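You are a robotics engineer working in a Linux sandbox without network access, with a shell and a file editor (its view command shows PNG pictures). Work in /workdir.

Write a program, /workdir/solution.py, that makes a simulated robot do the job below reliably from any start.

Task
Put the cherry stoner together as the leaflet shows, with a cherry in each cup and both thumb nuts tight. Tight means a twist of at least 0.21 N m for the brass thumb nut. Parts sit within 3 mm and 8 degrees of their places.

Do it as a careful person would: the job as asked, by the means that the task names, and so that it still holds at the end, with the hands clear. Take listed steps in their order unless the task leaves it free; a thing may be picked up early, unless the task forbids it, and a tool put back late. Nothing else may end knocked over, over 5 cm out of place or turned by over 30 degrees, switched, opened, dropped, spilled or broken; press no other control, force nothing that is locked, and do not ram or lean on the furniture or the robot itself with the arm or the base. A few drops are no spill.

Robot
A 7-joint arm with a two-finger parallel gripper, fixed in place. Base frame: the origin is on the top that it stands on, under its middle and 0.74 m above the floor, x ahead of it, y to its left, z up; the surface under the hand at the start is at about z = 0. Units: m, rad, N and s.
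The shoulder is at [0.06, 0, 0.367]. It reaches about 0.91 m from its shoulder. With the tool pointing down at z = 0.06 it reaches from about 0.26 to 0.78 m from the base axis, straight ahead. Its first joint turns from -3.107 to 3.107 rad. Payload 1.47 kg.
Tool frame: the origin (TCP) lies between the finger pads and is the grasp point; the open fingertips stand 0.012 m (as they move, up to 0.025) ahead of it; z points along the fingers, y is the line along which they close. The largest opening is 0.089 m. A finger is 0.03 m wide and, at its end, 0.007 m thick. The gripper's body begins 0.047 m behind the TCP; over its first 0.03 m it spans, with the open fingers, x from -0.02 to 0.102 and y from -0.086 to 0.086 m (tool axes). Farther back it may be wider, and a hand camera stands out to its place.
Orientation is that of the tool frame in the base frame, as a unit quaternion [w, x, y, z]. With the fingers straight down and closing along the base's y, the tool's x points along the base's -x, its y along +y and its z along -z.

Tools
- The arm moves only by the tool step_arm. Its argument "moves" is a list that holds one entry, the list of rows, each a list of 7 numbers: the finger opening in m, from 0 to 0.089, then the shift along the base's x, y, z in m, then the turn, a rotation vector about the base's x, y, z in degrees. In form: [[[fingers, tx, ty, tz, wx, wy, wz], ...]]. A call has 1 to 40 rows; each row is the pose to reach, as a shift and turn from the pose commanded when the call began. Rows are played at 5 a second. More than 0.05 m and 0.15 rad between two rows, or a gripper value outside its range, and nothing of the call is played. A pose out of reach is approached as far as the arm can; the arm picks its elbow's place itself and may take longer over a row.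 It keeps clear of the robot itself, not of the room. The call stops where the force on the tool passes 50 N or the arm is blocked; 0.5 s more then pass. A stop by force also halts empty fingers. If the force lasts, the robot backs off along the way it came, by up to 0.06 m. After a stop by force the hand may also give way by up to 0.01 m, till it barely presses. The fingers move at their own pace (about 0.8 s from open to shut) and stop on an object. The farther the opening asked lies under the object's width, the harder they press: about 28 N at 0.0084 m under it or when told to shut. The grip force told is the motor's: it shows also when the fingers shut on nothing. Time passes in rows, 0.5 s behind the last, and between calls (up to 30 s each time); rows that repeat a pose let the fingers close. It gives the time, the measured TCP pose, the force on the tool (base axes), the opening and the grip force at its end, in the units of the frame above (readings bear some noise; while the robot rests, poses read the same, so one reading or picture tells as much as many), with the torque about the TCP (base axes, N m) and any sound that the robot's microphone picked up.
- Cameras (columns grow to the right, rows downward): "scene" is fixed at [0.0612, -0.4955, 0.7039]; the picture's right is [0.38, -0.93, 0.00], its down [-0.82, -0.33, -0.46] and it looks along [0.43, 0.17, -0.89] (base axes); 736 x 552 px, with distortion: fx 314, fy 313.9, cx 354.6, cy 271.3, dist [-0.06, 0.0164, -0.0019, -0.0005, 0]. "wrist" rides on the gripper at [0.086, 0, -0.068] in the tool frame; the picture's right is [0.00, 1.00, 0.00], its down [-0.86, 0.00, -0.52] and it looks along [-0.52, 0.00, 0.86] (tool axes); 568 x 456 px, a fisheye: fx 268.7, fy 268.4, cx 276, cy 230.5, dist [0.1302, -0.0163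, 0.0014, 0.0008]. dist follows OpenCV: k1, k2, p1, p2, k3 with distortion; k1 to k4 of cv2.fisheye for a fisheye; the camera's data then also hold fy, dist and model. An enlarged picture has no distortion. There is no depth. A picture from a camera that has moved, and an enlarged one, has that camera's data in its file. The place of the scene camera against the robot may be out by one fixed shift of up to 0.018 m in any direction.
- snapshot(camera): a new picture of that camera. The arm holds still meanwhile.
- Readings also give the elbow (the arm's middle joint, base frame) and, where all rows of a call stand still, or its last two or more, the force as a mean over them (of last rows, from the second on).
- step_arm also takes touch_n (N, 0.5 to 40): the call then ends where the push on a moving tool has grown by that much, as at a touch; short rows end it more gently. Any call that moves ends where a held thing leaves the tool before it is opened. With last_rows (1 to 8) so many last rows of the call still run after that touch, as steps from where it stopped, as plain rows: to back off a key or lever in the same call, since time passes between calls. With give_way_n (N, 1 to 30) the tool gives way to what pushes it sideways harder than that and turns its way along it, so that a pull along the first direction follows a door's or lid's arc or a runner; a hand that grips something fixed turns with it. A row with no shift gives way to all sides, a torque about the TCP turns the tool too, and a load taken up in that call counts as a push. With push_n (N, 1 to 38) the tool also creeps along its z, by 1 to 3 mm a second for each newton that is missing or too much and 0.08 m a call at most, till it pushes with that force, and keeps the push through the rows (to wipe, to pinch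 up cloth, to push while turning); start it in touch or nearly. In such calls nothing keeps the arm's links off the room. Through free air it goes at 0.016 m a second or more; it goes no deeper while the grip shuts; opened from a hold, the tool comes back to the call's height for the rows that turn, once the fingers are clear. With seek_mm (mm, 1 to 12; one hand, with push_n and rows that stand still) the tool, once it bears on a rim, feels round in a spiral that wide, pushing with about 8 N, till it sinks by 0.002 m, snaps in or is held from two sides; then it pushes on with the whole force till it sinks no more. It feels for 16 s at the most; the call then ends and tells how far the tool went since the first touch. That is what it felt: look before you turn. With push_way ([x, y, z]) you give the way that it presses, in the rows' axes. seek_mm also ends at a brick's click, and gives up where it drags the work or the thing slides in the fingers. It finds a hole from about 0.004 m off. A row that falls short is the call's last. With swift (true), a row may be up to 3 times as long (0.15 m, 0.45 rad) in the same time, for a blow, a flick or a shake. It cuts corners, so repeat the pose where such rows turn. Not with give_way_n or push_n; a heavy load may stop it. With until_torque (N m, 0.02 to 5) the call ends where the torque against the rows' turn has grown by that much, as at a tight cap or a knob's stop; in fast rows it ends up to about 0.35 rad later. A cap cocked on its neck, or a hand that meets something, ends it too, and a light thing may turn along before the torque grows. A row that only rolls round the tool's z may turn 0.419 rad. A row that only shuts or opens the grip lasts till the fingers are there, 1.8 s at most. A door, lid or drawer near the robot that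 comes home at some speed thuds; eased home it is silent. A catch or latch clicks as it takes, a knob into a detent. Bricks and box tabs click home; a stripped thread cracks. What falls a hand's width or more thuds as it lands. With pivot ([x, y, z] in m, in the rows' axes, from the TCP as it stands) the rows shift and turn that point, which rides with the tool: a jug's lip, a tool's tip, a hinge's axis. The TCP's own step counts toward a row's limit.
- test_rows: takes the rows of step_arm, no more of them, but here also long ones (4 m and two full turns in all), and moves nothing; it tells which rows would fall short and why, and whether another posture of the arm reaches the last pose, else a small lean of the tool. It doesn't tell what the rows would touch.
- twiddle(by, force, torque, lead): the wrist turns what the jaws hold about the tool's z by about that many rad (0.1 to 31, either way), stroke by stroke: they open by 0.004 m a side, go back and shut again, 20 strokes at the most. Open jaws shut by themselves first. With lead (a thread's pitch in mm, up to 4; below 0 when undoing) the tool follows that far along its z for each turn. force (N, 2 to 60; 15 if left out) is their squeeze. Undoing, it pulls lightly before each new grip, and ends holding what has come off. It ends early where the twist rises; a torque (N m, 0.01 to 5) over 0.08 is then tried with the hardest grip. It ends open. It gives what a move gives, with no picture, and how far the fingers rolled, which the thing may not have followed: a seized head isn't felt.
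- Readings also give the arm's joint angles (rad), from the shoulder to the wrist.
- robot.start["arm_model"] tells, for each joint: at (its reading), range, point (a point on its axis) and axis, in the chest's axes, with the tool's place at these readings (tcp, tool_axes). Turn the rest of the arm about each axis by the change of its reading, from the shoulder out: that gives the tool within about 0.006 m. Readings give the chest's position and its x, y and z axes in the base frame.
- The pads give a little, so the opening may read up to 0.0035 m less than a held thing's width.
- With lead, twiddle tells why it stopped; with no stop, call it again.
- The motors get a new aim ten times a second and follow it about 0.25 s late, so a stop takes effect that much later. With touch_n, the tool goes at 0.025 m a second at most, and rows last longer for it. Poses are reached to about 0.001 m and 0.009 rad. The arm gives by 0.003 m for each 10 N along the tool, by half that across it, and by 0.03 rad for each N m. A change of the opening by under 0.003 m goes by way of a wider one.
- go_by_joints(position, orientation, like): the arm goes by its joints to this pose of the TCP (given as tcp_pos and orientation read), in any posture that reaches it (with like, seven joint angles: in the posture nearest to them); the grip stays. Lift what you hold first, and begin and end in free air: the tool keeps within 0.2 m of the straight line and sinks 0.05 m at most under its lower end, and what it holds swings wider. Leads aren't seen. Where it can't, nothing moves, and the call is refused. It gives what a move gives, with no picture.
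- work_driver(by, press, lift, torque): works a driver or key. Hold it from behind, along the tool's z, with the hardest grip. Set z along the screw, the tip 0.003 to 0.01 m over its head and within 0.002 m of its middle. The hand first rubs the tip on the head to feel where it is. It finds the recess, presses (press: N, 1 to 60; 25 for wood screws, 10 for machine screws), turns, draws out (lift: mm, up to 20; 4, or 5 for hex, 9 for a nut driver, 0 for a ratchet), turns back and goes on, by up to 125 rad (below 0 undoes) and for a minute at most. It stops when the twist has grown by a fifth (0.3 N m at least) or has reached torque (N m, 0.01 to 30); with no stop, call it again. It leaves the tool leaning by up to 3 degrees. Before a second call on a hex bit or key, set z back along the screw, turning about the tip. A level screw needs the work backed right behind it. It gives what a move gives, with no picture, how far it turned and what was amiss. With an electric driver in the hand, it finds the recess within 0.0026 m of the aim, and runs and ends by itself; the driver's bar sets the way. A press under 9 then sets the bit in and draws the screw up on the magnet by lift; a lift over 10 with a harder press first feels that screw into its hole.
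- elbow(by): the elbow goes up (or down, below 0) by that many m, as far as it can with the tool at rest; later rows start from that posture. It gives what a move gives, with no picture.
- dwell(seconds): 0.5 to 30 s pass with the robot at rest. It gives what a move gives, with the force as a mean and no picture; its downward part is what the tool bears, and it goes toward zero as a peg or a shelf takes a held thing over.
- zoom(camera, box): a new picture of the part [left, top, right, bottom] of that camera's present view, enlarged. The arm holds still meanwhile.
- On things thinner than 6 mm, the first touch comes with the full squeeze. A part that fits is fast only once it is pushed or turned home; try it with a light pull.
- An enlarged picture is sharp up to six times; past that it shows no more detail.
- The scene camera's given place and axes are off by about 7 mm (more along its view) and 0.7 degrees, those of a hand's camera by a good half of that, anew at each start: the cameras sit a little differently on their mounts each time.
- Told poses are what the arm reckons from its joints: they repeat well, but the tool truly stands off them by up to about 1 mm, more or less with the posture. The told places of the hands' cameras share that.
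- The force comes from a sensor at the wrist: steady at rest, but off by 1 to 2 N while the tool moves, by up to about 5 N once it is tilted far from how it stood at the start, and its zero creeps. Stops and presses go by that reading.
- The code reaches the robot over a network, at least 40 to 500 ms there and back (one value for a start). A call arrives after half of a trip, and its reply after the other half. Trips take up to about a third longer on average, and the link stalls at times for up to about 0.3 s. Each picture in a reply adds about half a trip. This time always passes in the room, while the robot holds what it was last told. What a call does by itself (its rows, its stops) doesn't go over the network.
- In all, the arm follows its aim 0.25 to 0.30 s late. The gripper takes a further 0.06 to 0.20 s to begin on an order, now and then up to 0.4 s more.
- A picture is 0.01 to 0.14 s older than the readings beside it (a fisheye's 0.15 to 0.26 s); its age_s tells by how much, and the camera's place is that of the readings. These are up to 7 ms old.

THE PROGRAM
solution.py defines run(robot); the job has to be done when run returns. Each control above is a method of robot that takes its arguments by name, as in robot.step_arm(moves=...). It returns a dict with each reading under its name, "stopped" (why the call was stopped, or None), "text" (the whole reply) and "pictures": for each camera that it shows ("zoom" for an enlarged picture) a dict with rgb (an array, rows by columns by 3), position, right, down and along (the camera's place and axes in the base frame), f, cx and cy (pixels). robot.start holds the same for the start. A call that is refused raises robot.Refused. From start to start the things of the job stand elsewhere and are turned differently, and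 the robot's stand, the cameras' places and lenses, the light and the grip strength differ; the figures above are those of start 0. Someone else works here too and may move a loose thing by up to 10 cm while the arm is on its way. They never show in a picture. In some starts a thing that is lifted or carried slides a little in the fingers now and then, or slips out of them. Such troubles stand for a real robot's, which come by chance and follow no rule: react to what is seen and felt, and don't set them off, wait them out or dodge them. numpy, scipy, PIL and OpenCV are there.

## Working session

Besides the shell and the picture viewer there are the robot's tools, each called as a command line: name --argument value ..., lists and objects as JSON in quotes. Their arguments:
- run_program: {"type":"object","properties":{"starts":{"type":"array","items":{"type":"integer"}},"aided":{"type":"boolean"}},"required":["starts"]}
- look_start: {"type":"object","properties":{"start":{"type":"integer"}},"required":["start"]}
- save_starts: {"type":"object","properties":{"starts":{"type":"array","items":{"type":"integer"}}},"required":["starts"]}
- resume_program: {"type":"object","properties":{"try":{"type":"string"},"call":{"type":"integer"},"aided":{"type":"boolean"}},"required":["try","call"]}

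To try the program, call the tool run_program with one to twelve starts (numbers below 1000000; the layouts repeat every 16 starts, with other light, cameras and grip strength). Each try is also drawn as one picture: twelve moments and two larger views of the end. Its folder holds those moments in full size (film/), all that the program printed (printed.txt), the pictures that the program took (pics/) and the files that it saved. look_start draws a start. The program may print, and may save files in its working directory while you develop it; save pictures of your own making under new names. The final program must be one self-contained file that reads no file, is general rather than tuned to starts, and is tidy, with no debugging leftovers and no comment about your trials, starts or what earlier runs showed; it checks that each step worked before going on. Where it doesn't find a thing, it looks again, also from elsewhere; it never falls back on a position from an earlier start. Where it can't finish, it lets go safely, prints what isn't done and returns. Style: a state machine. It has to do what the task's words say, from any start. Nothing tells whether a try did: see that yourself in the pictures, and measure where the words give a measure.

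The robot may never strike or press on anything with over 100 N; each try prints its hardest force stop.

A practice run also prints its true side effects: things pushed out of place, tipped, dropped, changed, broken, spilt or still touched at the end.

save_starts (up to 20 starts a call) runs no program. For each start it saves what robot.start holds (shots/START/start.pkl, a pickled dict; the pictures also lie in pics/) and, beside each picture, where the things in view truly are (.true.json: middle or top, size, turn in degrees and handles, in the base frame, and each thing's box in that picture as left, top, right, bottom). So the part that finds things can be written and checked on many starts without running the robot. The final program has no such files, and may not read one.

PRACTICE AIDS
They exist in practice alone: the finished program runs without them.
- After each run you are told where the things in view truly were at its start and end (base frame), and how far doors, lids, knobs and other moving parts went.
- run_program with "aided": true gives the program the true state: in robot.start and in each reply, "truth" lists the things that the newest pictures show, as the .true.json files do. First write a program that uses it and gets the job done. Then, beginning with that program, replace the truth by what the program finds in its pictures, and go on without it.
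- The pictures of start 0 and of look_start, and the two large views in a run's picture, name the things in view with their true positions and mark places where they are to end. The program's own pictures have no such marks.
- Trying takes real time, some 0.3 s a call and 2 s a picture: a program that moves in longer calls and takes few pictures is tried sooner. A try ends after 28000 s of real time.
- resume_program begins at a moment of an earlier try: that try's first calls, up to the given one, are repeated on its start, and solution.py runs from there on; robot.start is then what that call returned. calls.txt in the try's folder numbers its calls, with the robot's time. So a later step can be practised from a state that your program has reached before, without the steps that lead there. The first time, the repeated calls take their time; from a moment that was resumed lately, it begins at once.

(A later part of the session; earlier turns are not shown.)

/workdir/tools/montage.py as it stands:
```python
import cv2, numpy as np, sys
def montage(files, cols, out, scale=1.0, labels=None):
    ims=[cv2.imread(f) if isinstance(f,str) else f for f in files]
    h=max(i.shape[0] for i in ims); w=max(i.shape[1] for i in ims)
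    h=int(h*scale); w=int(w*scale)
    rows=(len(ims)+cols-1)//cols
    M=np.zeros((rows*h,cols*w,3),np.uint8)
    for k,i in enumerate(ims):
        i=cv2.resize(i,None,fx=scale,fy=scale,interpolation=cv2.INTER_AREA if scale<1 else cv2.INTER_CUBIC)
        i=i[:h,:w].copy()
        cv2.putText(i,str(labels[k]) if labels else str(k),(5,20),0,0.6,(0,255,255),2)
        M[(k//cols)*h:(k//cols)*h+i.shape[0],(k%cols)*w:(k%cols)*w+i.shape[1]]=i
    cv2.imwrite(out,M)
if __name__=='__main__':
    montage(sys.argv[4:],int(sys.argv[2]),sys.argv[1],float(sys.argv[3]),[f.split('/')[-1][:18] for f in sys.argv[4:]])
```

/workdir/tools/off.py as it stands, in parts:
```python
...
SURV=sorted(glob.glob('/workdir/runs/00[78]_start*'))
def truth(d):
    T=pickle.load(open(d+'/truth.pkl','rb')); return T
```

```bash
cd /workdir && cat src/a_geom.py && cat tools/explib.py && cat tools/off.py
```

```text
"""Assembles the six-cherry stoner as its leaflet shows.

The hand camera finds every part by colour and then by fitting the part's edges. Grips and paths are chosen
with a box model of the hand. A state machine takes the parts through the leaflet's steps and checks each one.
Lengths are in metres unless a name or a table says millimetres; poses are 4 x 4 matrices in the base frame.
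"""
import itertools

import cv2
import numpy as np
from scipy.spatial.transform import Rotation
import pickle, time, os, sys  #D

MM = 0.001
UP = np.array([0.0, 0.0, 1.0])


# ---------------------------------------------------------------- poses

def pose(position=(0, 0, 0), turn=(0, 0, 0)):
    """A pose from a position and a rotation vector or matrix."""
    turn = np.asarray(turn, float)
    out = np.eye(4)
    out[:3, :3] = (Rotation.from_matrix(turn) if turn.ndim == 2 else Rotation.from_rotvec(turn)).as_matrix()
    out[:3, 3] = position
    return out


def flat(x, y, z=0.0, yaw=0.0):
    return pose((x, y, z), (0, 0, yaw))


def raised(frame, height):
    return flat(0, 0, height) @ frame


def inverse(frame):
    out = np.eye(4)
    out[:3, :3] = frame[:3, :3].T
    out[:3, 3] = -frame[:3, 3] @ frame[:3, :3]
    return out


def apply(frame, points):
    return np.asarray(points, float) @ frame[:3, :3].T + frame[:3, 3]


def turn_of(matrix):
    return Rotation.from_matrix(matrix[:3, :3]).as_rotvec()


def yaw_of(frame):
    return float(np.arctan2(frame[1, 0], frame[0, 0]))


def lean_of(frame):
    return float(np.arccos(np.clip(frame[2, 2], -1, 1)))


def distance(a, b):
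    return float(np.linalg.norm(a[:3, 3] - b[:3, 3]))


def unit(v):
    return v / (np.linalg.norm(v, axis=-1, keepdims=True) + 1e-12)


def wrap(angle):
    return (angle + np.pi) % (2 * np.pi) - np.pi


def turn_between(a, b):
    """The smallest rotation vector that takes direction a to direction b."""
    return unit(np.cross(a, b)) * np.arctan2(np.linalg.norm(np.cross(a, b)), a @ b)


# ---------------------------------------------------------------- shapes

class Shape:
    """A rigid thing made of boxes and upright cylinders, with the edges that a camera sees of it. Built in mm."""

    def __init__(self):
        self.boxes, self.cylinders, self.rods, self.balls = [], [], [], []
        self.edges = np.zeros((0, 4, 3))
        self.cloud = np.zeros((0, 3))

    def _edge(self, points, tangent, face_a=UP, face_b=-UP):
        """Edge samples; one counts where just one of its two faces is turned to the camera."""
        rows = np.broadcast_arrays(np.asarray(points) * MM, tangent, face_a, face_b)
        self.edges = np.concatenate([self.edges, np.stack(rows, 1)])

    def box(self, xs, ys, zs, seen=True, trim=2.0, grain=5.0):
        span = np.sort(np.array([xs, ys, zs], float), 1)
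        self.boxes.append(span.T * MM)
        axes = [np.linspace(a, b, int(np.ceil((b - a) / grain)) + 1) for a, b in span]
        grid = np.stack(np.meshgrid(*axes), -1).reshape(-1, 3)
        skin = np.any((grid[:, :2] == span[:2, 0]) | (grid[:, :2] == span[:2, 1]), 1) | (grid[:, 2] == span[2, 1])
        self.cloud = np.vstack([self.cloud, grid[skin] * MM])
        for along, (i, j) in ((0, (1, 2)), (1, (0, 2)), (2, (0, 1))):
            a, b = span[along] + (trim, -trim)
            if not seen or b - a < 6:
                continue
            for side_i, side_j in itertools.product((0, 1), repeat=2):
                points = np.zeros((int(np.clip((b - a) / 6, 3, 24)), 3))
                points[:, along] = np.linspace(a, b, len(points))
                points[:, i], points[:, j] = span[i, side_i], span[j, side_j]
                eye = np.eye(3)
                self._edge(points, eye[along], eye[i] * (2 * side_i - 1), eye[j] * (2 * side_j - 1))
        return self

    def circle(self, x, y, z, radius, count=16, rim=0):
        """A level circle; with rim (1 on top, -1 below) it counts only as a cylinder's outline."""
        angle = np.arange(count) * 2 * np.pi / count
        out = np.c_[np.cos(angle), np.sin(angle), 0 * angle]
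        faces = (out, rim * UP) if rim else ()
        self._edge((x, y, z) + radius * out, np.cross(UP, out), *faces)
        return self

    def cylinder(self, x, y, radius, z0, z1, seen=True):
        self.cylinders.append(np.array([x, y, radius, z0, z1]) * MM)
        if seen:
            self.rods.append(self.cylinders[-1])
        angle = np.linspace(0, 2 * np.pi, int(max(8, radius * 1.6)), endpoint=False)
        rings = [(radius, z) for z in np.linspace(z0, z1, int(np.ceil((z1 - z0) / 4)) + 1)] + [(radius / 2, z1)]
        points = [np.c_[x + r * np.cos(angle), y + r * np.sin(angle), z + 0 * angle] for r, z in rings]
        self.cloud = np.vstack([self.cloud, np.vstack(points) * MM])
        return self

    def ball(self, radius):
        self.balls.append(radius * MM)
        k = np.arange(120) + 0.5
        z = 1 - k / 60
        self.cloud = np.c_[np.sqrt(1 - z * z) * np.cos(2.4 * k), np.sqrt(1 - z * z) * np.sin(2.4 * k), z] * radius * MM
        return self

    def outline(self, eye):
        """Points and tangents of the edges that a camera at eye (own frame) sees."""
        points, tangents, face_a, face_b = self.edges.transpose(1, 0, 2)
        keep = np.sum(face_a * (eye - points), 1) * np.sum(face_b * (eye - points), 1) < 0
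        points, tangents = [points[keep]], [tangents[keep]]
        for x, y, radius, z0, z1 in self.rods:
            reach = np.hypot(eye[0] - x, eye[1] - y)
            if reach > 2 * radius:
                z = np.linspace(z0, z1, int(np.clip((z1 - z0) / (3 * MM), 4, 14)) + 2)[1:-1]
                for side in (-1, 1):
                    angle = np.arctan2(eye[1] - y, eye[0] - x) + side * np.arccos(radius / reach)
                    points.append(np.c_[0 * z + x + radius * np.cos(angle), 0 * z + y + radius * np.sin(angle), z])
                    tangents.append(np.tile(UP, (len(z), 1)))
        for radius in self.balls:
            a = unit(np.cross(eye, (0.3, 1.0, 0.0)))
            angle = np.arange(32)[:, None] * np.pi / 16
            out = a * np.cos(angle) + np.cross(unit(eye), a) * np.sin(angle)
            points.append(radius * out)
            tangents.append(np.cross(unit(eye), out))
        points, tangents = np.vstack(points), np.vstack(tangents)
        clear = ~self.hides(eye, points, -0.2 * MM)
        return points[clear], tangents[clear]

    def hides(self, eye, points, margin=0.0):
        """Which points the solids, grown by margin, hide from eye (own frame)."""
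        ray = eye - points + 1e-12
        hidden = np.zeros(len(points), bool)
        for low, high in self.boxes:
            a, b = (low - margin - points) / ray, (high + margin - points) / ray
            hidden |= np.maximum(np.minimum(a, b).max(1), 0) < np.minimum(np.maximum(a, b).min(1), 1)
        for x, y, radius, z0, z1 in self.cylinders:
            off = points[:, :2] - (x, y)
            a, b = np.sum(ray[:, :2] ** 2, 1), np.sum(off * ray[:, :2], 1)
            root = np.sqrt(np.maximum(b * b - a * (np.sum(off ** 2, 1) - (radius + margin) ** 2), 0))
            ends = (np.array([[z0 - margin], [z1 + margin]]) - points[:, 2]) / ray[:, 2]
            enter = np.maximum(np.maximum((-b - root) / a, ends.min(0)), 0)
            hidden |= enter < np.minimum(np.minimum((-b + root) / a, ends.max(0)), 1)
        for radius in self.balls:
            share = np.clip(-np.sum(points * ray, 1) / np.sum(ray * ray, 1), 0, 1)
            hidden |= np.linalg.norm(points + share[:, None] * ray, axis=1) < radius + margin
        return hidden

    def gap_to(self, points):
        """The least distance from the solids to any of the points (own frame); below zero inside."""
        if not len(points):
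            return 1.0
        offs = [np.abs(points - (low + high) / 2) - (high - low) / 2 for low, high in self.boxes]
        for x, y, radius, z0, z1 in self.cylinders:
            offs.append(np.c_[np.hypot(points[:, 0] - x, points[:, 1] - y) - radius,
                              np.abs(points[:, 2] - (z0 + z1) / 2) - (z1 - z0) / 2])
        offs += [np.linalg.norm(points, axis=1, keepdims=True) - radius for radius in self.balls]
        return min(float(np.min(np.sqrt(np.sum(np.maximum(o, 0) ** 2, 1)) + np.minimum(o.max(1), 0))) for o in offs)


POST_X, POST_TOP = 88.0, 144.0
CUPS = [(x, y) for x in (-38.0, 0.0, 38.0) for y in (-20.0, 20.0)]
SIDES = (-1, 1)


def add_pocket(shape, z0, z1, seen):
    for side in SIDES:
        shape.box((65 * side, 68 * side), (-48, 48), (z0, z1), seen=False)
        for other in SIDES:
            shape.box((30.5 * side, 68 * side), (45 * other, 48 * other), (z0, z1), seen=seen)


def base_shape():
    shape = Shape().box((-104, 104), (-57, 57), (0, 10))
    add_pocket(shape, 10, 17.5, False)
    for side in SIDES:
        shape.box((104 * side, 127 * side), (-11.7, 11.7), (0, 4))
        shape.cylinder(POST_X * side, 0, 3.95, 10, POST_TOP - 1.5).circle(POST_X * side, 0, POST_TOP - 1.5, 4, 12, 1)
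    return shape


def plate_shape():
    shape = Shape().box((-100, 100), (-49, 49), (0, 6))
    add_pocket(shape, 6, 12, True)
    for side in SIDES:
        shape.cylinder(POST_X * side, 0, 9, 6, 24, seen=False)
        shape.circle(POST_X * side, 0, 24, 9, 20, 1).circle(POST_X * side, 0, 24, 4.5, 24)
    for x, y in CUPS:
        shape.cylinder(x, y, 13.5, 6, 12.4, seen=False)
    return shape


def head_shape():
    shape = Shape().box((-100, 100), (-29, 29), (36.5, 43.6)).cylinder(0, 0, 21, 52, 73, seen=False)
    for side in SIDES:
        shape.circle(POST_X * side, 0, 43.6, 4.75, 20)
    for x, y in CUPS:
        shape.cylinder(x, y, 3, 0, 36.5, seen=False)
    return shape


def walled_shape(height, trim):
    shape = Shape()
    for side in SIDES:
        shape.box((-64, 64), (41.4 * side, 44 * side), (0, height), trim=trim)
        shape.box((61.4 * side, 64 * side), (-44, 44), (0, height), trim=trim)
    return shape


def tube_shape(radius, bore, length):
    shape = Shape().cylinder(0, 0, radius, -length / 2, length / 2)
    for side in SIDES:
        shape.circle(0, 0, side * length / 2, radius, 32, side)
    return shape.circle(0, 0, length / 2, bore, 20) if bore else shape


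LEAFLET_LEAN = np.radians(65)
SHAPES = {
    "base": base_shape(), "plate": plate_shape(), "head": head_shape(),
    "tub": walled_shape(36, 8).box((-63, 63), (-43, 43), (0, 2), seen=False), "guard": walled_shape(28, 4),
    "nut": tube_shape(14.9, 4.3, 15), "spring": tube_shape(7.8, 0, 50), "cherry": Shape().ball(11.4),
    "dish": Shape().box((-80, 80), (-55, 55), (0, 3), seen=False),
    "board": Shape().box((-50, 50), (-50, 50), (0, 12)),
    "bottle": Shape().cylinder(0, 0, 32, 0, 100, seen=False).cylinder(0, 0, 17, 100, 128, seen=False),
    "leaflet": Shape().box((-210, 210), (0, 292), (-3, 0), grain=10),
}
for sign in SIDES:
    SHAPES["dish"].box((-78, 78), (52 * sign, 57 * sign), (0, 12), seen=False)
    SHAPES["dish"].box((77 * sign, 82 * sign), (-53, 53), (0, 12), seen=False)
import numpy as np, time, pickle
from scipy.spatial.transform import Rotation as Rot
def rot(v): return Rot.from_rotvec(v).as_matrix()
def down(yaw):
    c,s=np.cos(yaw),np.sin(yaw)
    return np.array([[c,s,0],[s,-c,0],[0,0,-1.]])
class A:
    def __init__(s,robot):
        s.r=robot; s.take(robot.start); s.g=0.089; s.log=[]
    def take(s,r):
        s.last=r
        if 'tcp_pos' in r:
            s.p=np.array(r['tcp_pos']); q=r['orientation']; s.R=Rot.from_quat([q[1],q[2],q[3],q[0]]).as_matrix()
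        return r
    def move(s,p,R=None,g=None,step=0.04,**kw):
        R=s.R if R is None else R
        if g is not None: s.g=g
        d=np.array(p)-s.p; w=Rot.from_matrix(R@s.R.T).as_rotvec()
        n=int(max(1,np.ceil(np.linalg.norm(d)/step),np.ceil(np.linalg.norm(w)/0.14)))
        rows=[[s.g,*(d*k/n),*np.degrees(w*k/n)] for k in range(1,n+1)]
        return s.take(s.r.step_arm(moves=[[list(map(float,x)) for x in rows]],**kw))
class Kin:
    def __init__(s,start):
        m=start['arm_model']; c=np.array(start['chest position'])
        s.at=np.array(m['at']); s.pt=np.array(m['point'])+c; s.ax=np.array(m['axis']); s.ax/=np.linalg.norm(s.ax,axis=1)[:,None]
        s.tcp=np.array(m['tcp'])+c; s.R0=Rot.from_matrix(np.array(m['tool_axes']).T).as_matrix(); s.lim=np.array(m['range'])
    def fk(s,q):
        R=np.eye(3); t=np.zeros(3); P=[];X=[]
        for i in range(7):
            P.append(R@s.pt[i]+t); X.append(R@s.ax[i])
            Q=rot(s.ax[i]*(q[i]-s.at[i])); t=t+R@(s.pt[i]-Q@s.pt[i]); R=R@Q
        return R@s.tcp+t,R@s.R0,np.array(P),np.array(X)
    def ik(s,p,R):
        b=np.arctan2(p[1],p[0]-0.06); yaw=np.arctan2(R[1,1],R[0,1])+np.pi/2
        q=np.array([b,0.2,0,1.9,0,1.2,(b-yaw+np.pi)%(2*np.pi)-np.pi])
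        for it in range(80):
            a,Q,P,X=s.fk(q); e=np.r_[p-a,Rot.from_matrix(R@Q.T).as_rotvec()*0.3]
            J=np.r_[np.cross(X,a-P).T,X.T*0.3]; J[:,2]=0
            if np.linalg.norm(e)<1e-5: break
            dq=J.T@np.linalg.solve(J@J.T+1e-4*np.eye(6),e); q=q+dq*min(1,0.4/np.abs(dq).max())
        return q,np.linalg.norm(e)
def quat(R):
    x,y,z,w=Rot.from_matrix(R).as_quat(); return [float(w),float(x),float(y),float(z)]
CAMP=np.array([0.0855,0,-0.0676]); CAMR=np.array([[0,1,0],[-0.856,0,-0.517],[-0.517,0,0.856]]).T
def fish(d):
    r=np.hypot(d[0],d[1])+1e-12; th=np.arctan2(r,d[2]); k=[0.1302,-0.0163,0.0014,0.0008]
    td=th*(1+k[0]*th**2+k[1]*th**4+k[2]*th**6+k[3]*th**8)
    return np.array([276+268.7*td*d[0]/r,230.5+268.4*td*d[1]/r])
def zoom_at(a,P,rad):
    c=a.p+a.R@CAMP; d=(a.R@CAMR).T@(np.array(P)-c); u=fish(d); h=max(30,268*rad/np.linalg.norm(d))
    return a.r.zoom(camera='wrist',box=[int(max(0,u[0]-h)),int(max(0,u[1]-h)),int(min(568,u[0]+h)),int(min(456,u[1]+h))])
def look_pose(P,dist,yaw,tilt=0,off=0.12):
    R=down(yaw)@rot([0,tilt,0]); d=R@CAMR@np.array([0,-np.sin(off),np.cos(off)])
    return np.array(P)-d*dist-R@CAMP,R
def jgo(a,k,p,R):
    q,e=k.ik(np.array(p),R)
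    r=a.take(a.r.go_by_joints(position=list(map(float,p)),orientation=quat(R),like=list(map(float,q))))
    return r,q,e
import sys,glob,json,pickle,cv2,numpy as np
sys.path.insert(0,'/workdir/tools')
from montage import montage
def load(*parts):
    g={}
    exec(compile(''.join(open(f).read() for p in parts for f in sorted(glob.glob(f'/workdir/src/{p}*.py'))),'sol','exec'),g); return g
def pic(f):
    j=json.load(open(f.replace('.png','.json'))); j['rgb']=cv2.imread(f)[...,::-1].copy(); return j
SURV=sorted(glob.glob('/workdir/runs/00[78]_start*'))
def truth(d):
    T=pickle.load(open(d+'/truth.pkl','rb')); return T
```

```bash
cd /workdir && cat solution.py && cat tools/metro.py && cat tools/f1.py && nproc && free -g && python3 -c "import cv2,scipy,numpy;print(cv2.__version__,scipy.__version__,numpy.__version__)"; ls runs/008_start20 runs/008_start20/pics; cat runs/008_start20/pics/*zoom.json | head -40
```

```text
import numpy as np, time, pickle
from scipy.spatial.transform import Rotation as Rot
def rot(v): return Rot.from_rotvec(v).as_matrix()
def down(yaw):
    c,s=np.cos(yaw),np.sin(yaw)
    return np.array([[c,s,0],[s,-c,0],[0,0,-1.]])
class A:
    def __init__(s,robot):
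        s.r=robot; s.take(robot.start); s.g=0.089; s.log=[]
    def take(s,r):
        s.last=r
        if 'tcp_pos' in r:
            s.p=np.array(r['tcp_pos']); q=r['orientation']; s.R=Rot.from_quat([q[1],q[2],q[3],q[0]]).as_matrix()
        return r
    def move(s,p,R=None,g=None,step=0.04,**kw):
        R=s.R if R is None else R
        if g is not None: s.g=g
        d=np.array(p)-s.p; w=Rot.from_matrix(R@s.R.T).as_rotvec()
        n=int(max(1,np.ceil(np.linalg.norm(d)/step),np.ceil(np.linalg.norm(w)/0.14)))
        rows=[[s.g,*(d*k/n),*np.degrees(w*k/n)] for k in range(1,n+1)]
        return s.take(s.r.step_arm(moves=[[list(map(float,x)) for x in rows]],**kw))
class Kin:
    def __init__(s,start):
        m=start['arm_model']; c=np.array(start['chest position'])
        s.at=np.array(m['at']); s.pt=np.array(m['point'])+c; s.ax=np.array(m['axis']); s.ax/=np.linalg.norm(s.ax,axis=1)[:,None]
        s.tcp=np.array(m['tcp'])+c; s.R0=Rot.from_matrix(np.array(m['tool_axes']).T).as_matrix(); s.lim=np.array(m['range'])
    def fk(s,q):
        R=np.eye(3); t=np.zeros(3); P=[];X=[]
        for i in range(7):
            P.append(R@s.pt[i]+t); X.append(R@s.ax[i])
            Q=rot(s.ax[i]*(q[i]-s.at[i])); t=t+R@(s.pt[i]-Q@s.pt[i]); R=R@Q
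        return R@s.tcp+t,R@s.R0,np.array(P),np.array(X)
    def ik(s,p,R):
        b=np.arctan2(p[1],p[0]-0.06); yaw=np.arctan2(R[1,1],R[0,1])+np.pi/2
        q=np.array([b,0.2,0,1.9,0,1.2,(b-yaw+np.pi)%(2*np.pi)-np.pi])
        for it in range(80):
            a,Q,P,X=s.fk(q); e=np.r_[p-a,Rot.from_matrix(R@Q.T).as_rotvec()*0.3]
            J=np.r_[np.cross(X,a-P).T,X.T*0.3]; J[:,2]=0
            if np.linalg.norm(e)<1e-5: break
            dq=J.T@np.linalg.solve(J@J.T+1e-4*np.eye(6),e); q=q+dq*min(1,0.4/np.abs(dq).max())
        return q,np.linalg.norm(e)
def quat(R):
    x,y,z,w=Rot.from_matrix(R).as_quat(); return [float(w),float(x),float(y),float(z)]
CAMP=np.array([0.0855,0,-0.0676]); CAMR=np.array([[0,1,0],[-0.856,0,-0.517],[-0.517,0,0.856]]).T
def fish(d):
    r=np.hypot(d[0],d[1])+1e-12; th=np.arctan2(r,d[2]); k=[0.1302,-0.0163,0.0014,0.0008]
    td=th*(1+k[0]*th**2+k[1]*th**4+k[2]*th**6+k[3]*th**8)
    return np.array([276+268.7*td*d[0]/r,230.5+268.4*td*d[1]/r])
def zoom_at(a,P,rad):
    c=a.p+a.R@CAMP; d=(a.R@CAMR).T@(np.array(P)-c); u=fish(d); h=max(30,268*rad/np.linalg.norm(d))
    return a.r.zoom(camera='wrist',box=[int(max(0,u[0]-h)),int(max(0,u[1]-h)),int(min(568,u[0]+h)),int(min(456,u[1]+h))])
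def look_pose(P,dist,yaw,tilt=0,off=0.12):
    R=down(yaw)@rot([0,tilt,0]); d=R@CAMR@np.array([0,-np.sin(off),np.cos(off)])
    return np.array(P)-d*dist-R@CAMP,R
def jgo(a,k,p,R):
    q,e=k.ik(np.array(p),R)
    r=a.take(a.r.go_by_joints(position=list(map(float,p)),orientation=quat(R),like=list(map(float,q))))
    return r,q,e
def cam_pose(C,P,yaw,off):
    d=np.array(P)-C; d/=np.linalg.norm(d); y=np.array([np.sin(yaw),-np.cos(yaw),0]); y-=d*(y@d); y/=np.linalg.norm(y)
    Rc=np.c_[y,np.cross(d,y),d]@rot([-off,0,0]); R=Rot.from_matrix(Rc@CAMR.T).as_matrix()
    return C-R@CAMP,R
def run(robot):
    a=A(robot); k=Kin(robot.start); c=robot.start['pictures']['scene']
    hit=c['position']-c['along']*c['position'][2]/c['along'][2]
    T=list(robot.start['truth']); H=[t for t in T if t['name']=='red punch head']
    b0=-0.5 if (H and H[0]['centre'][1]<-0.15) or not H else 0.3
    pol=lambda r,b,z: np.array([0.06+r*np.cos(b),r*np.sin(b),z])
    poses=[(0.33,0.29,b0+d) for d in(0.45,-0.1,-0.65,-1.2)]+[(0.48,0.55,b0+d) for d in(-1.0,-0.6)]+[(0.55,0.65,b0+d) for d in(-0.25,0.1,0.45)]
    for i,(rc,rt,b) in enumerate(poses):
        p,R=cam_pose(pol(rc,b,0.48),pol(rt,b,0),b,0.36)
        if i==0: r,q,e=jgo(a,k,p,R)
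        else: r=a.move(p,R)
        a.take(robot.dwell(seconds=0.5)); r=robot.zoom(camera='wrist',box=[136,0,416,280]); T+=r['truth']
    U={(t['name'],tuple(t['centre'])):t for t in T}
    pickle.dump(list(U.values()),open('truth.pkl','wb'))
import numpy as np, cv2, json, glob
from scipy.spatial.transform import Rotation as Rot
from scipy.optimize import least_squares
def rot(v): return Rot.from_rotvec(v).as_matrix()
class V:
    def __init__(s,f):
        j=json.load(open(f.replace('.png','.json'))); s.j=j; s.bgr=cv2.imread(f); s.name=f[-12:]
        s.im=cv2.GaussianBlur(s.bgr.astype(np.float32),(0,0),0.8)
        s.p0=np.array(j['position']); s.R0=Rot.from_matrix(np.array([j['right'],j['down'],j['along']]).T).as_matrix()
        s.f=j['f']; s.c=np.array([j['cx'],j['cy']]); s.set(np.zeros(6))
    def set(s,h): s.p=s.p0+s.R0@h[:3]; s.R=s.R0@rot(h[3:6])
    def proj(s,P):
        d=(P-s.p)@s.R; return d[...,:2]/d[...,2:]*s.f+s.c
    def ray(s,u): return s.R@np.r_[(np.array(u)-s.c)/s.f,1]
    def onz(s,u,z): d=s.ray(u); return s.p+d*(z-s.p[2])/d[2]
def tri(vs,us):
    A=np.zeros((3,3));b=np.zeros(3)
    for v,u in zip(vs,us):
        d=v.ray(u); d/=np.linalg.norm(d); M=np.eye(3)-np.outer(d,d); A+=M;b+=M@v.p
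    return np.linalg.solve(A,b)
class S:
    def __init__(s): s.P=[];s.T=[];s.boxes=[];s.cyls=[];s.sil=[]
    def line(s,a,b,n=12):
        a=np.array(a,float);b=np.array(b,float); t=(np.arange(n)+0.7)/(n+0.4)
        s.P+=list(a+t[:,None]*(b-a)); s.T+=[(b-a)/np.linalg.norm(b-a)]*n
    def circle(s,x,y,z,r,n=16):
        t=np.arange(n)*2*np.pi/n
        s.P+=list(np.c_[x+r*np.cos(t),y+r*np.sin(t),z+0*t]); s.T+=list(np.c_[-np.sin(t),np.cos(t),0*t])
    def box(s,x0,x1,y0,y1,z0,z1,n=12,edges=True,bottom=True):
        x0,x1=sorted((x0,x1));y0,y1=sorted((y0,y1))
        s.boxes.append(([x0,y0,z0],[x1,y1,z1]))
        if edges:
            for z in ((z0,z1) if bottom else (z1,)):
                c=[(x0,y0,z),(x1,y0,z),(x1,y1,z),(x0,y1,z)]
                for i in range(4): s.line(c[i],c[(i+1)%4],n)
    def cyl(s,x,y,r,z0,z1,n=6,sil=True):
        s.cyls.append((x,y,r,z0,z1))
        if sil: s.sil.append((x,y,r,z0,z1,n))
    def samples(s,c,vis=True):
        P=list(s.P);T=list(s.T)
        for x,y,r,z0,z1,n in s.sil:
            d=c[:2]-[x,y]; L=np.linalg.norm(d); a=np.arctan2(d[1],d[0]); b=np.arccos(min(1,r/L))
            for sg in(-1,1):
                for z in z0+(z1-z0)*(np.arange(n)+0.5)/n:
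                    P.append([x+r*np.cos(a+sg*b),y+r*np.sin(a+sg*b),z]);T.append([0,0,1.])
        P=np.array(P);T=np.array(T); ok=np.ones(len(P),bool)
        if not vis: return P,T,ok
        D=c-P; e=0.0002
        for lo,hi in s.boxes:
            t0=(np.array(lo)+e-P)/D;t1=(np.array(hi)-e-P)/D
            ok&=~(np.maximum(np.minimum(t0,t1).max(1),0)<np.maximum(t0,t1).min(1))
        for x,y,r,z0,z1 in s.cyls:
            o=P[:,:2]-[x,y];A=(D[:,:2]**2).sum(1);B=(o*D[:,:2]).sum(1);C=(o**2).sum(1)-(r-e)**2;q=B*B-A*C
            sq=np.sqrt(np.maximum(q,0));ta=(z0+e-P[:,2])/D[:,2];tb=(z1-e-P[:,2])/D[:,2]
            ok&=~((q>0)&(np.maximum(np.maximum((-B-sq)/A,np.minimum(ta,tb)),0)<np.minimum((-B+sq)/A,np.maximum(ta,tb))))
        return P,T,ok
def search(v,W,TW,rng):
    u=v.proj(W); t=v.proj(W+1e-4*TW)-u; t/=np.linalg.norm(t,axis=1)[:,None]; n=np.c_[-t[:,1],t[:,0]]
    k=np.arange(-rng-1,rng+1.01,0.5); prof=0
    for a in(-1.5,0,1.5):
        g=(u[:,None]+n[:,None]*k[None,:,None]+a*t[:,None]).astype(np.float32)
        prof=prof+cv2.remap(v.im,g[...,0],g[...,1],cv2.INTER_CUBIC)/3
    G=np.linalg.norm(prof[:,2:]-prof[:,:-2],axis=2);k=k[1:-1]
    pk=(G[:,1:-1]>=G[:,2:])&(G[:,1:-1]>G[:,:-2]); sc=np.sqrt(G[:,1:-1])*pk*np.exp(-0.5*(k[1:-1]/(0.7*rng))**2)
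    i=sc.argmax(1)+1; r=np.arange(len(u)); a,b,c=G[r,i-1],G[r,i],G[r,i+1]
    off=k[i]+0.25*(a-c)/np.minimum(a-2*b+c,-1e-6)
    h,w=v.im.shape[:2]
    ok=(b>3)&(sc.max(1)>0)&(u[:,0]>rng)&(u[:,1]>rng)&(u[:,0]<w-rng)&(u[:,1]<h-rng)&(prof.sum(2).min(1)>25)
    return u+n*off[:,None],n,ok,np.minimum(b/15,1)
def pose(d): return rot([0,0,d["yaw"]]),np.array([d["x"],d["y"],d.get("z",0)])
def solve(items,he,free_he,ranges=(10,6,4,3,2,2,2),verbose=True):
    # items: (fn, dict, freekeys, views)
    keys=[(i,k) for i,it in enumerate(items) for k in it[2]]
    for rng in ranges:
        obs=[]
        for fn,d,fr,vs in items:
            sh=fn(d);R,t=pose(d);o=[]
            for v in vs:
                v.set(he);P,T,ok=sh.samples(R.T@(v.p-t));q,n,g,w=search(v,P@R.T+t,T@R.T,rng);o.append((q,n,ok&g,w))
            obs.append(o)
        x0=np.r_[[items[i][1][k] for i,k in keys],he if free_he else []]
        def res(x):
            for (i,k),val in zip(keys,x): items[i][1][k]=val
            h=x[len(keys):] if free_he else he; out=[]
            for (fn,d,fr,vs),o in zip(items,obs):
                sh=fn(d);R,t=pose(d)
                for v,(q,n,ok,w) in zip(vs,o):
                    v.set(h);P,_,_=sh.samples(R.T@(v.p-t),False);out.append((((v.proj(P@R.T+t)-q)*n).sum(1)*np.sqrt(w))[ok])
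            return np.concatenate(out+[(x-x0)*200])
        r=least_squares(res,x0,loss='cauchy',f_scale=rng/4,x_scale=1e-3,max_nfev=5); e=res(r.x)
        if free_he: he=r.x[len(keys):]
    if verbose:
        print('med',np.median(np.abs(e)),len(e),'he',np.round(he*1000,2))
        for it in items: print({k:float(round(v*1000,2)) for k,v in it[1].items()})
    return he
def draw(fn,d,v,he,sc=2):
    v.set(he);sh=fn(d);R,t=pose(d);P,T,ok=sh.samples(R.T@(v.p-t));im=cv2.resize(v.bgr,None,fx=sc,fy=sc,interpolation=cv2.INTER_CUBIC)
    for u in v.proj(P@R.T+t)[ok]: cv2.circle(im,tuple(np.round(((u+0.5)*sc-0.5)*4).astype(int)),4,(0,255,0),-1,shift=2)
    return im
from off import *
g=load('a'); globals().update(g)
ims=[]
for d,i in((SURV[0],3),(SURV[0],8),(SURV[7],2),(SURV[7],6),(SURV[15],2),(SURV[15],7),(SURV[14],2),(SURV[9],6)):
    F=sorted(glob.glob(d+'/pics/*zoom.png')); A=[cv2.GaussianBlur(pic(f)['rgb'].astype(np.float32),(0,0),1)+8 for f in F]
    L=[np.dstack([np.log(a[...,0]/a[...,1]),np.log(a[...,1]/a[...,2]),np.log(a.mean(2))]) for a in A]
    t=np.median(np.concatenate([l[::4,::4].reshape(-1,3) for l in L]),0); print(d[-2:],t.round(2),[np.median(l.reshape(-1,3),0).round(2).tolist() for l in L[:4]])
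    l=L[i]-t
    ims+=[cv2.imread(F[i])]+[cv2.applyColorMap(np.clip(128+l[...,k]*s,0,255).astype(np.uint8),cv2.COLORMAP_TURBO) for k,s in((0,300),(1,300))]
montage(ims,6,'/workdir/viz/a.png',0.56)
2
               total        used        free      shared  buff/cache   available
Mem:               3           0           3           0           0           3
Swap:              0           0           0
4.12.0 1.16.1 2.3.5
runs/008_start20:
calls.txt
film
film.png
pics
printed.txt
solution.py
truth.pkl

runs/008_start20/pics:
000_scene.json
000_scene.png
000_wrist.json
000_wrist.png
003_zoom.json
003_zoom.png
007_zoom.json
007_zoom.png
010_zoom.json
010_zoom.png
014_zoom.json
014_zoom.png
017_zoom.json
017_zoom.png
021_zoom.json
021_zoom.png
024_zoom.json
024_zoom.png
028_zoom.json
028_zoom.png
031_zoom.json
031_zoom.png
{"position": [0.3917, -0.0172, 0.4805], "right": [-0.0481, -0.9988, 0.0001], "down": [-0.9019, 0.0435, 0.4296], "along": [-0.4292, 0.0205, -0.903], "f": 421.8, "cx": 283.8, "cy": 476.2, "age_s": 0.211}{"position": [0.3351, -0.1877, 0.4799], "right": [-0.5671, -0.8236, 0.0053], "down": [-0.7423, 0.5138, 0.4301], "along": [-0.3569, 0.2401, -0.9028], "f": 421.8, "cx": 283.8, "cy": 476.2, "age_s": 0.204}{"position": [0.1959, -0.3026, 0.4806], "right": [-0.9116, -0.4111, 0.0004], "down": [-0.3717, 0.8246, 0.4265], "along": [-0.1757, 0.3886, -0.9045], "f": 421.8, "cx": 283.8, "cy": 476.2, "age_s": 0.214}{"position": [0.0195, -0.3294, 0.4803], "right": [-0.9925, 0.1222, 0.0005], "down": [0.1105, 0.8954, 0.4314], "along": [0.0522, 0.4282, -0.9022], "f": 421.8, "cx": 283.8, "cy": 476.2, "age_s": 0.191}{"position": [0.0947, -0.4809, 0.4802], "right": [-0.9979, -0.0658, 0.0021], "down": [-0.0638, 0.9748, 0.2139], "along": [-0.0162, 0.2133, -0.9768], "f": 421.8, "cx":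 283.8, "cy": 476.2, "age_s": 0.184}{"position": [0.2796, -0.4296, 0.4805], "right": [-0.8917, -0.4526, 0.0044], "down": [-0.4415, 0.8718, 0.2125], "along": [-0.1, 0.1875, -0.9772], "f": 421.8, "cx": 283.8, "cy": 476.2, "age_s": 0.211}{"position": [0.4644, -0.3765, 0.4818], "right": [-0.6805, -0.7328, -0.0017], "down": [-0.7243, 0.6723, 0.1527], "along": [-0.1108, 0.1052, -0.9883], "f": 421.8, "cx": 283.8, "cy": 476.2, "age_s": 0.194}{"position": [0.5684, -0.2151, 0.4805], "right": [-0.3885, -0.9215, 0.0018], "down": [-0.9103, 0.384, 0.1547], "along": [-0.1432, 0.0585, -0.9879], "f": 421.8, "cx": 283.8, "cy": 476.2, "age_s": 0.197}{"position": [0.6108, -0.0286, 0.4802], "right": [-0.0474, -0.9989, 0.0005], "down": [-0.987, 0.0468, 0.1541], "along": [-0.154, 0.0069, -0.9881], "f": 421.8, "cx": 283.8, "cy": 476.2, "age_s": 0.191}
```

View /workdir/start0/pics/000_scene.png

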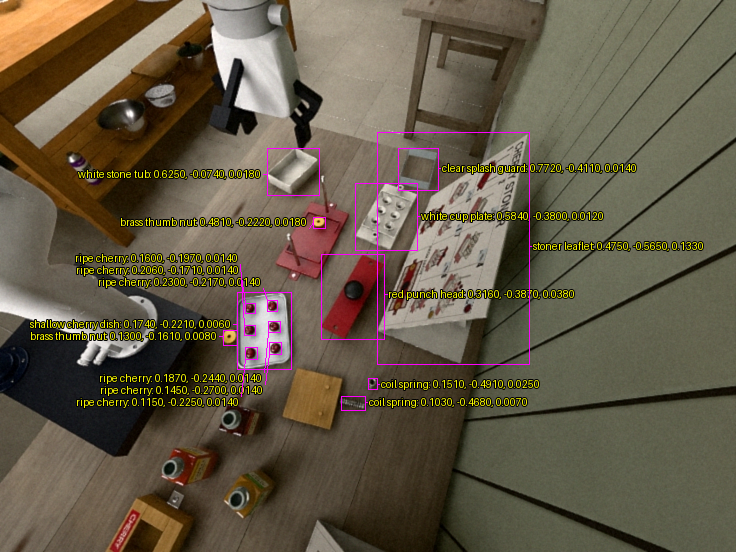

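```bash
cd /workdir && python3 - <<'E'
import sys; sys.path.insert(0,'tools')
from off import *
d=SURV[4]
montage(sorted(glob.glob(d+'/pics/*zoom.png')),3,'/workdir/viz/a.png',0.75)
T=truth(d)
seen=set()
for t in T:
    print({k:v for k,v in t.items() if k not in('box',)})
E
```

```text
{'name': 'white stone tub', 'centre': [0.698, -0.077, 0.018], 'size': [0.128, 0.088, 0.036], 'yaw': -146.0, 'tilt': 0, 'foot_top_z': [0.0, 0.036]}
{'name': 'white cup plate', 'centre': [0.549, -0.381, 0.012], 'size': [0.2, 0.098, 0.024], 'yaw': 171.0, 'tilt': 0, 'foot_top_z': [0.0, 0.024]}
{'name': 'ripe cherry', 'centre': [0.208, -0.221, 0.014], 'size': [0.024, 0.023, 0.02], 'yaw': -171.0, 'tilt': 8, 'foot_top_z': [0.002, 0.026]}
{'name': 'ripe cherry', 'centre': [0.158, -0.229, 0.014], 'size': [0.024, 0.023, 0.02], 'yaw': -104.0, 'tilt': 8, 'foot_top_z': [0.002, 0.026]}
{'name': 'ripe cherry', 'centre': [0.108, -0.237, 0.014], 'size': [0.024, 0.023, 0.02], 'yaw': -37.0, 'tilt': 8, 'foot_top_z': [0.002, 0.026]}
{'name': 'ripe cherry', 'centre': [0.203, -0.169, 0.014], 'size': [0.024, 0.023, 0.02], 'yaw': 30.0, 'tilt': 8, 'foot_top_z': [0.002, 0.026]}
{'name': 'ripe cherry', 'centre': [0.151, -0.175, 0.014], 'size': [0.024, 0.023, 0.02], 'yaw': 97.0, 'tilt': 8, 'foot_top_z': [0.002, 0.026]}
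{'name': 'ripe cherry', 'centre': [0.099, -0.183, 0.014], 'size': [0.024, 0.023, 0.02], 'yaw': 164.0, 'tilt': 8, 'foot_top_z': [0.002, 0.026]}
{'name': 'clear splash guard', 'centre': [0.726, -0.311, 0.014], 'size': [0.128, 0.088, 0.028], 'yaw': 95.0, 'tilt': 0, 'foot_top_z': [0.0, 0.028]}
{'name': 'red punch head', 'centre': [0.315, -0.367, 0.038], 'size': [0.2, 0.058, 0.075], 'yaw': -180.0, 'tilt': 0, 'foot_top_z': [0.0, 0.075]}
{'name': 'coil spring', 'centre': [0.085, -0.327, 0.025], 'size': [0.016, 0.016, 0.05], 'yaw': -170.0, 'tilt': 0, 'foot_top_z': [0.0, 0.05]}
{'name': 'coil spring', 'centre': [0.416, -0.432, 0.025], 'size': [0.016, 0.016, 0.05], 'yaw': 104.0, 'tilt': 0, 'foot_top_z': [0.0, 0.05]}
{'name': 'brass thumb nut', 'centre': [0.366, -0.292, 0.009], 'size': [0.03, 0.03, 0.015], 'yaw': -22.0, 'tilt': 18, 'foot_top_z': [-0.004, 0.023]}
{'name': 'brass thumb nut', 'centre': [0.235, -0.442, 0.008], 'size': [0.03, 0.03, 0.015], 'yaw': 151.0, 'tilt': 0, 'foot_top_z': [0.0, 0.015]}
{'name': 'shallow cherry dish', 'centre': [0.154, -0.202, 0.006], 'size': [0.165, 0.115, 0.012], 'yaw': -172.0, 'tilt': 0, 'foot_top_z': [0.0, 0.012]}
{'name': 'cherry glaze bottle', 'centre': [-0.005, -0.29, 0.064], 'size': [0.046, 0.046, 0.128], 'yaw': -172.0, 'tilt': 0, 'foot_top_z': [0.0, 0.128]}
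{'name': 'chilli glaze bottle', 'centre': [-0.105, -0.24, 0.064], 'size': [0.046, 0.046, 0.128], 'yaw': -175.0, 'tilt': 0, 'foot_top_z': [0.0, 0.128]}
{'name': 'peg board', 'centre': [0.128, -0.4, 0.013], 'size': [0.1, 0.1, 0.026], 'yaw': -180.0, 'tilt': 0, 'foot_top_z': [0.0, 0.026]}
{'name': 'stoner leaflet', 'centre': [0.44, -0.579, 0.133], 'size': [0.42, 0.193, 0.265], 'yaw': -180.0, 'tilt': 0, 'foot_top_z': [0.0, 0.265]}
```

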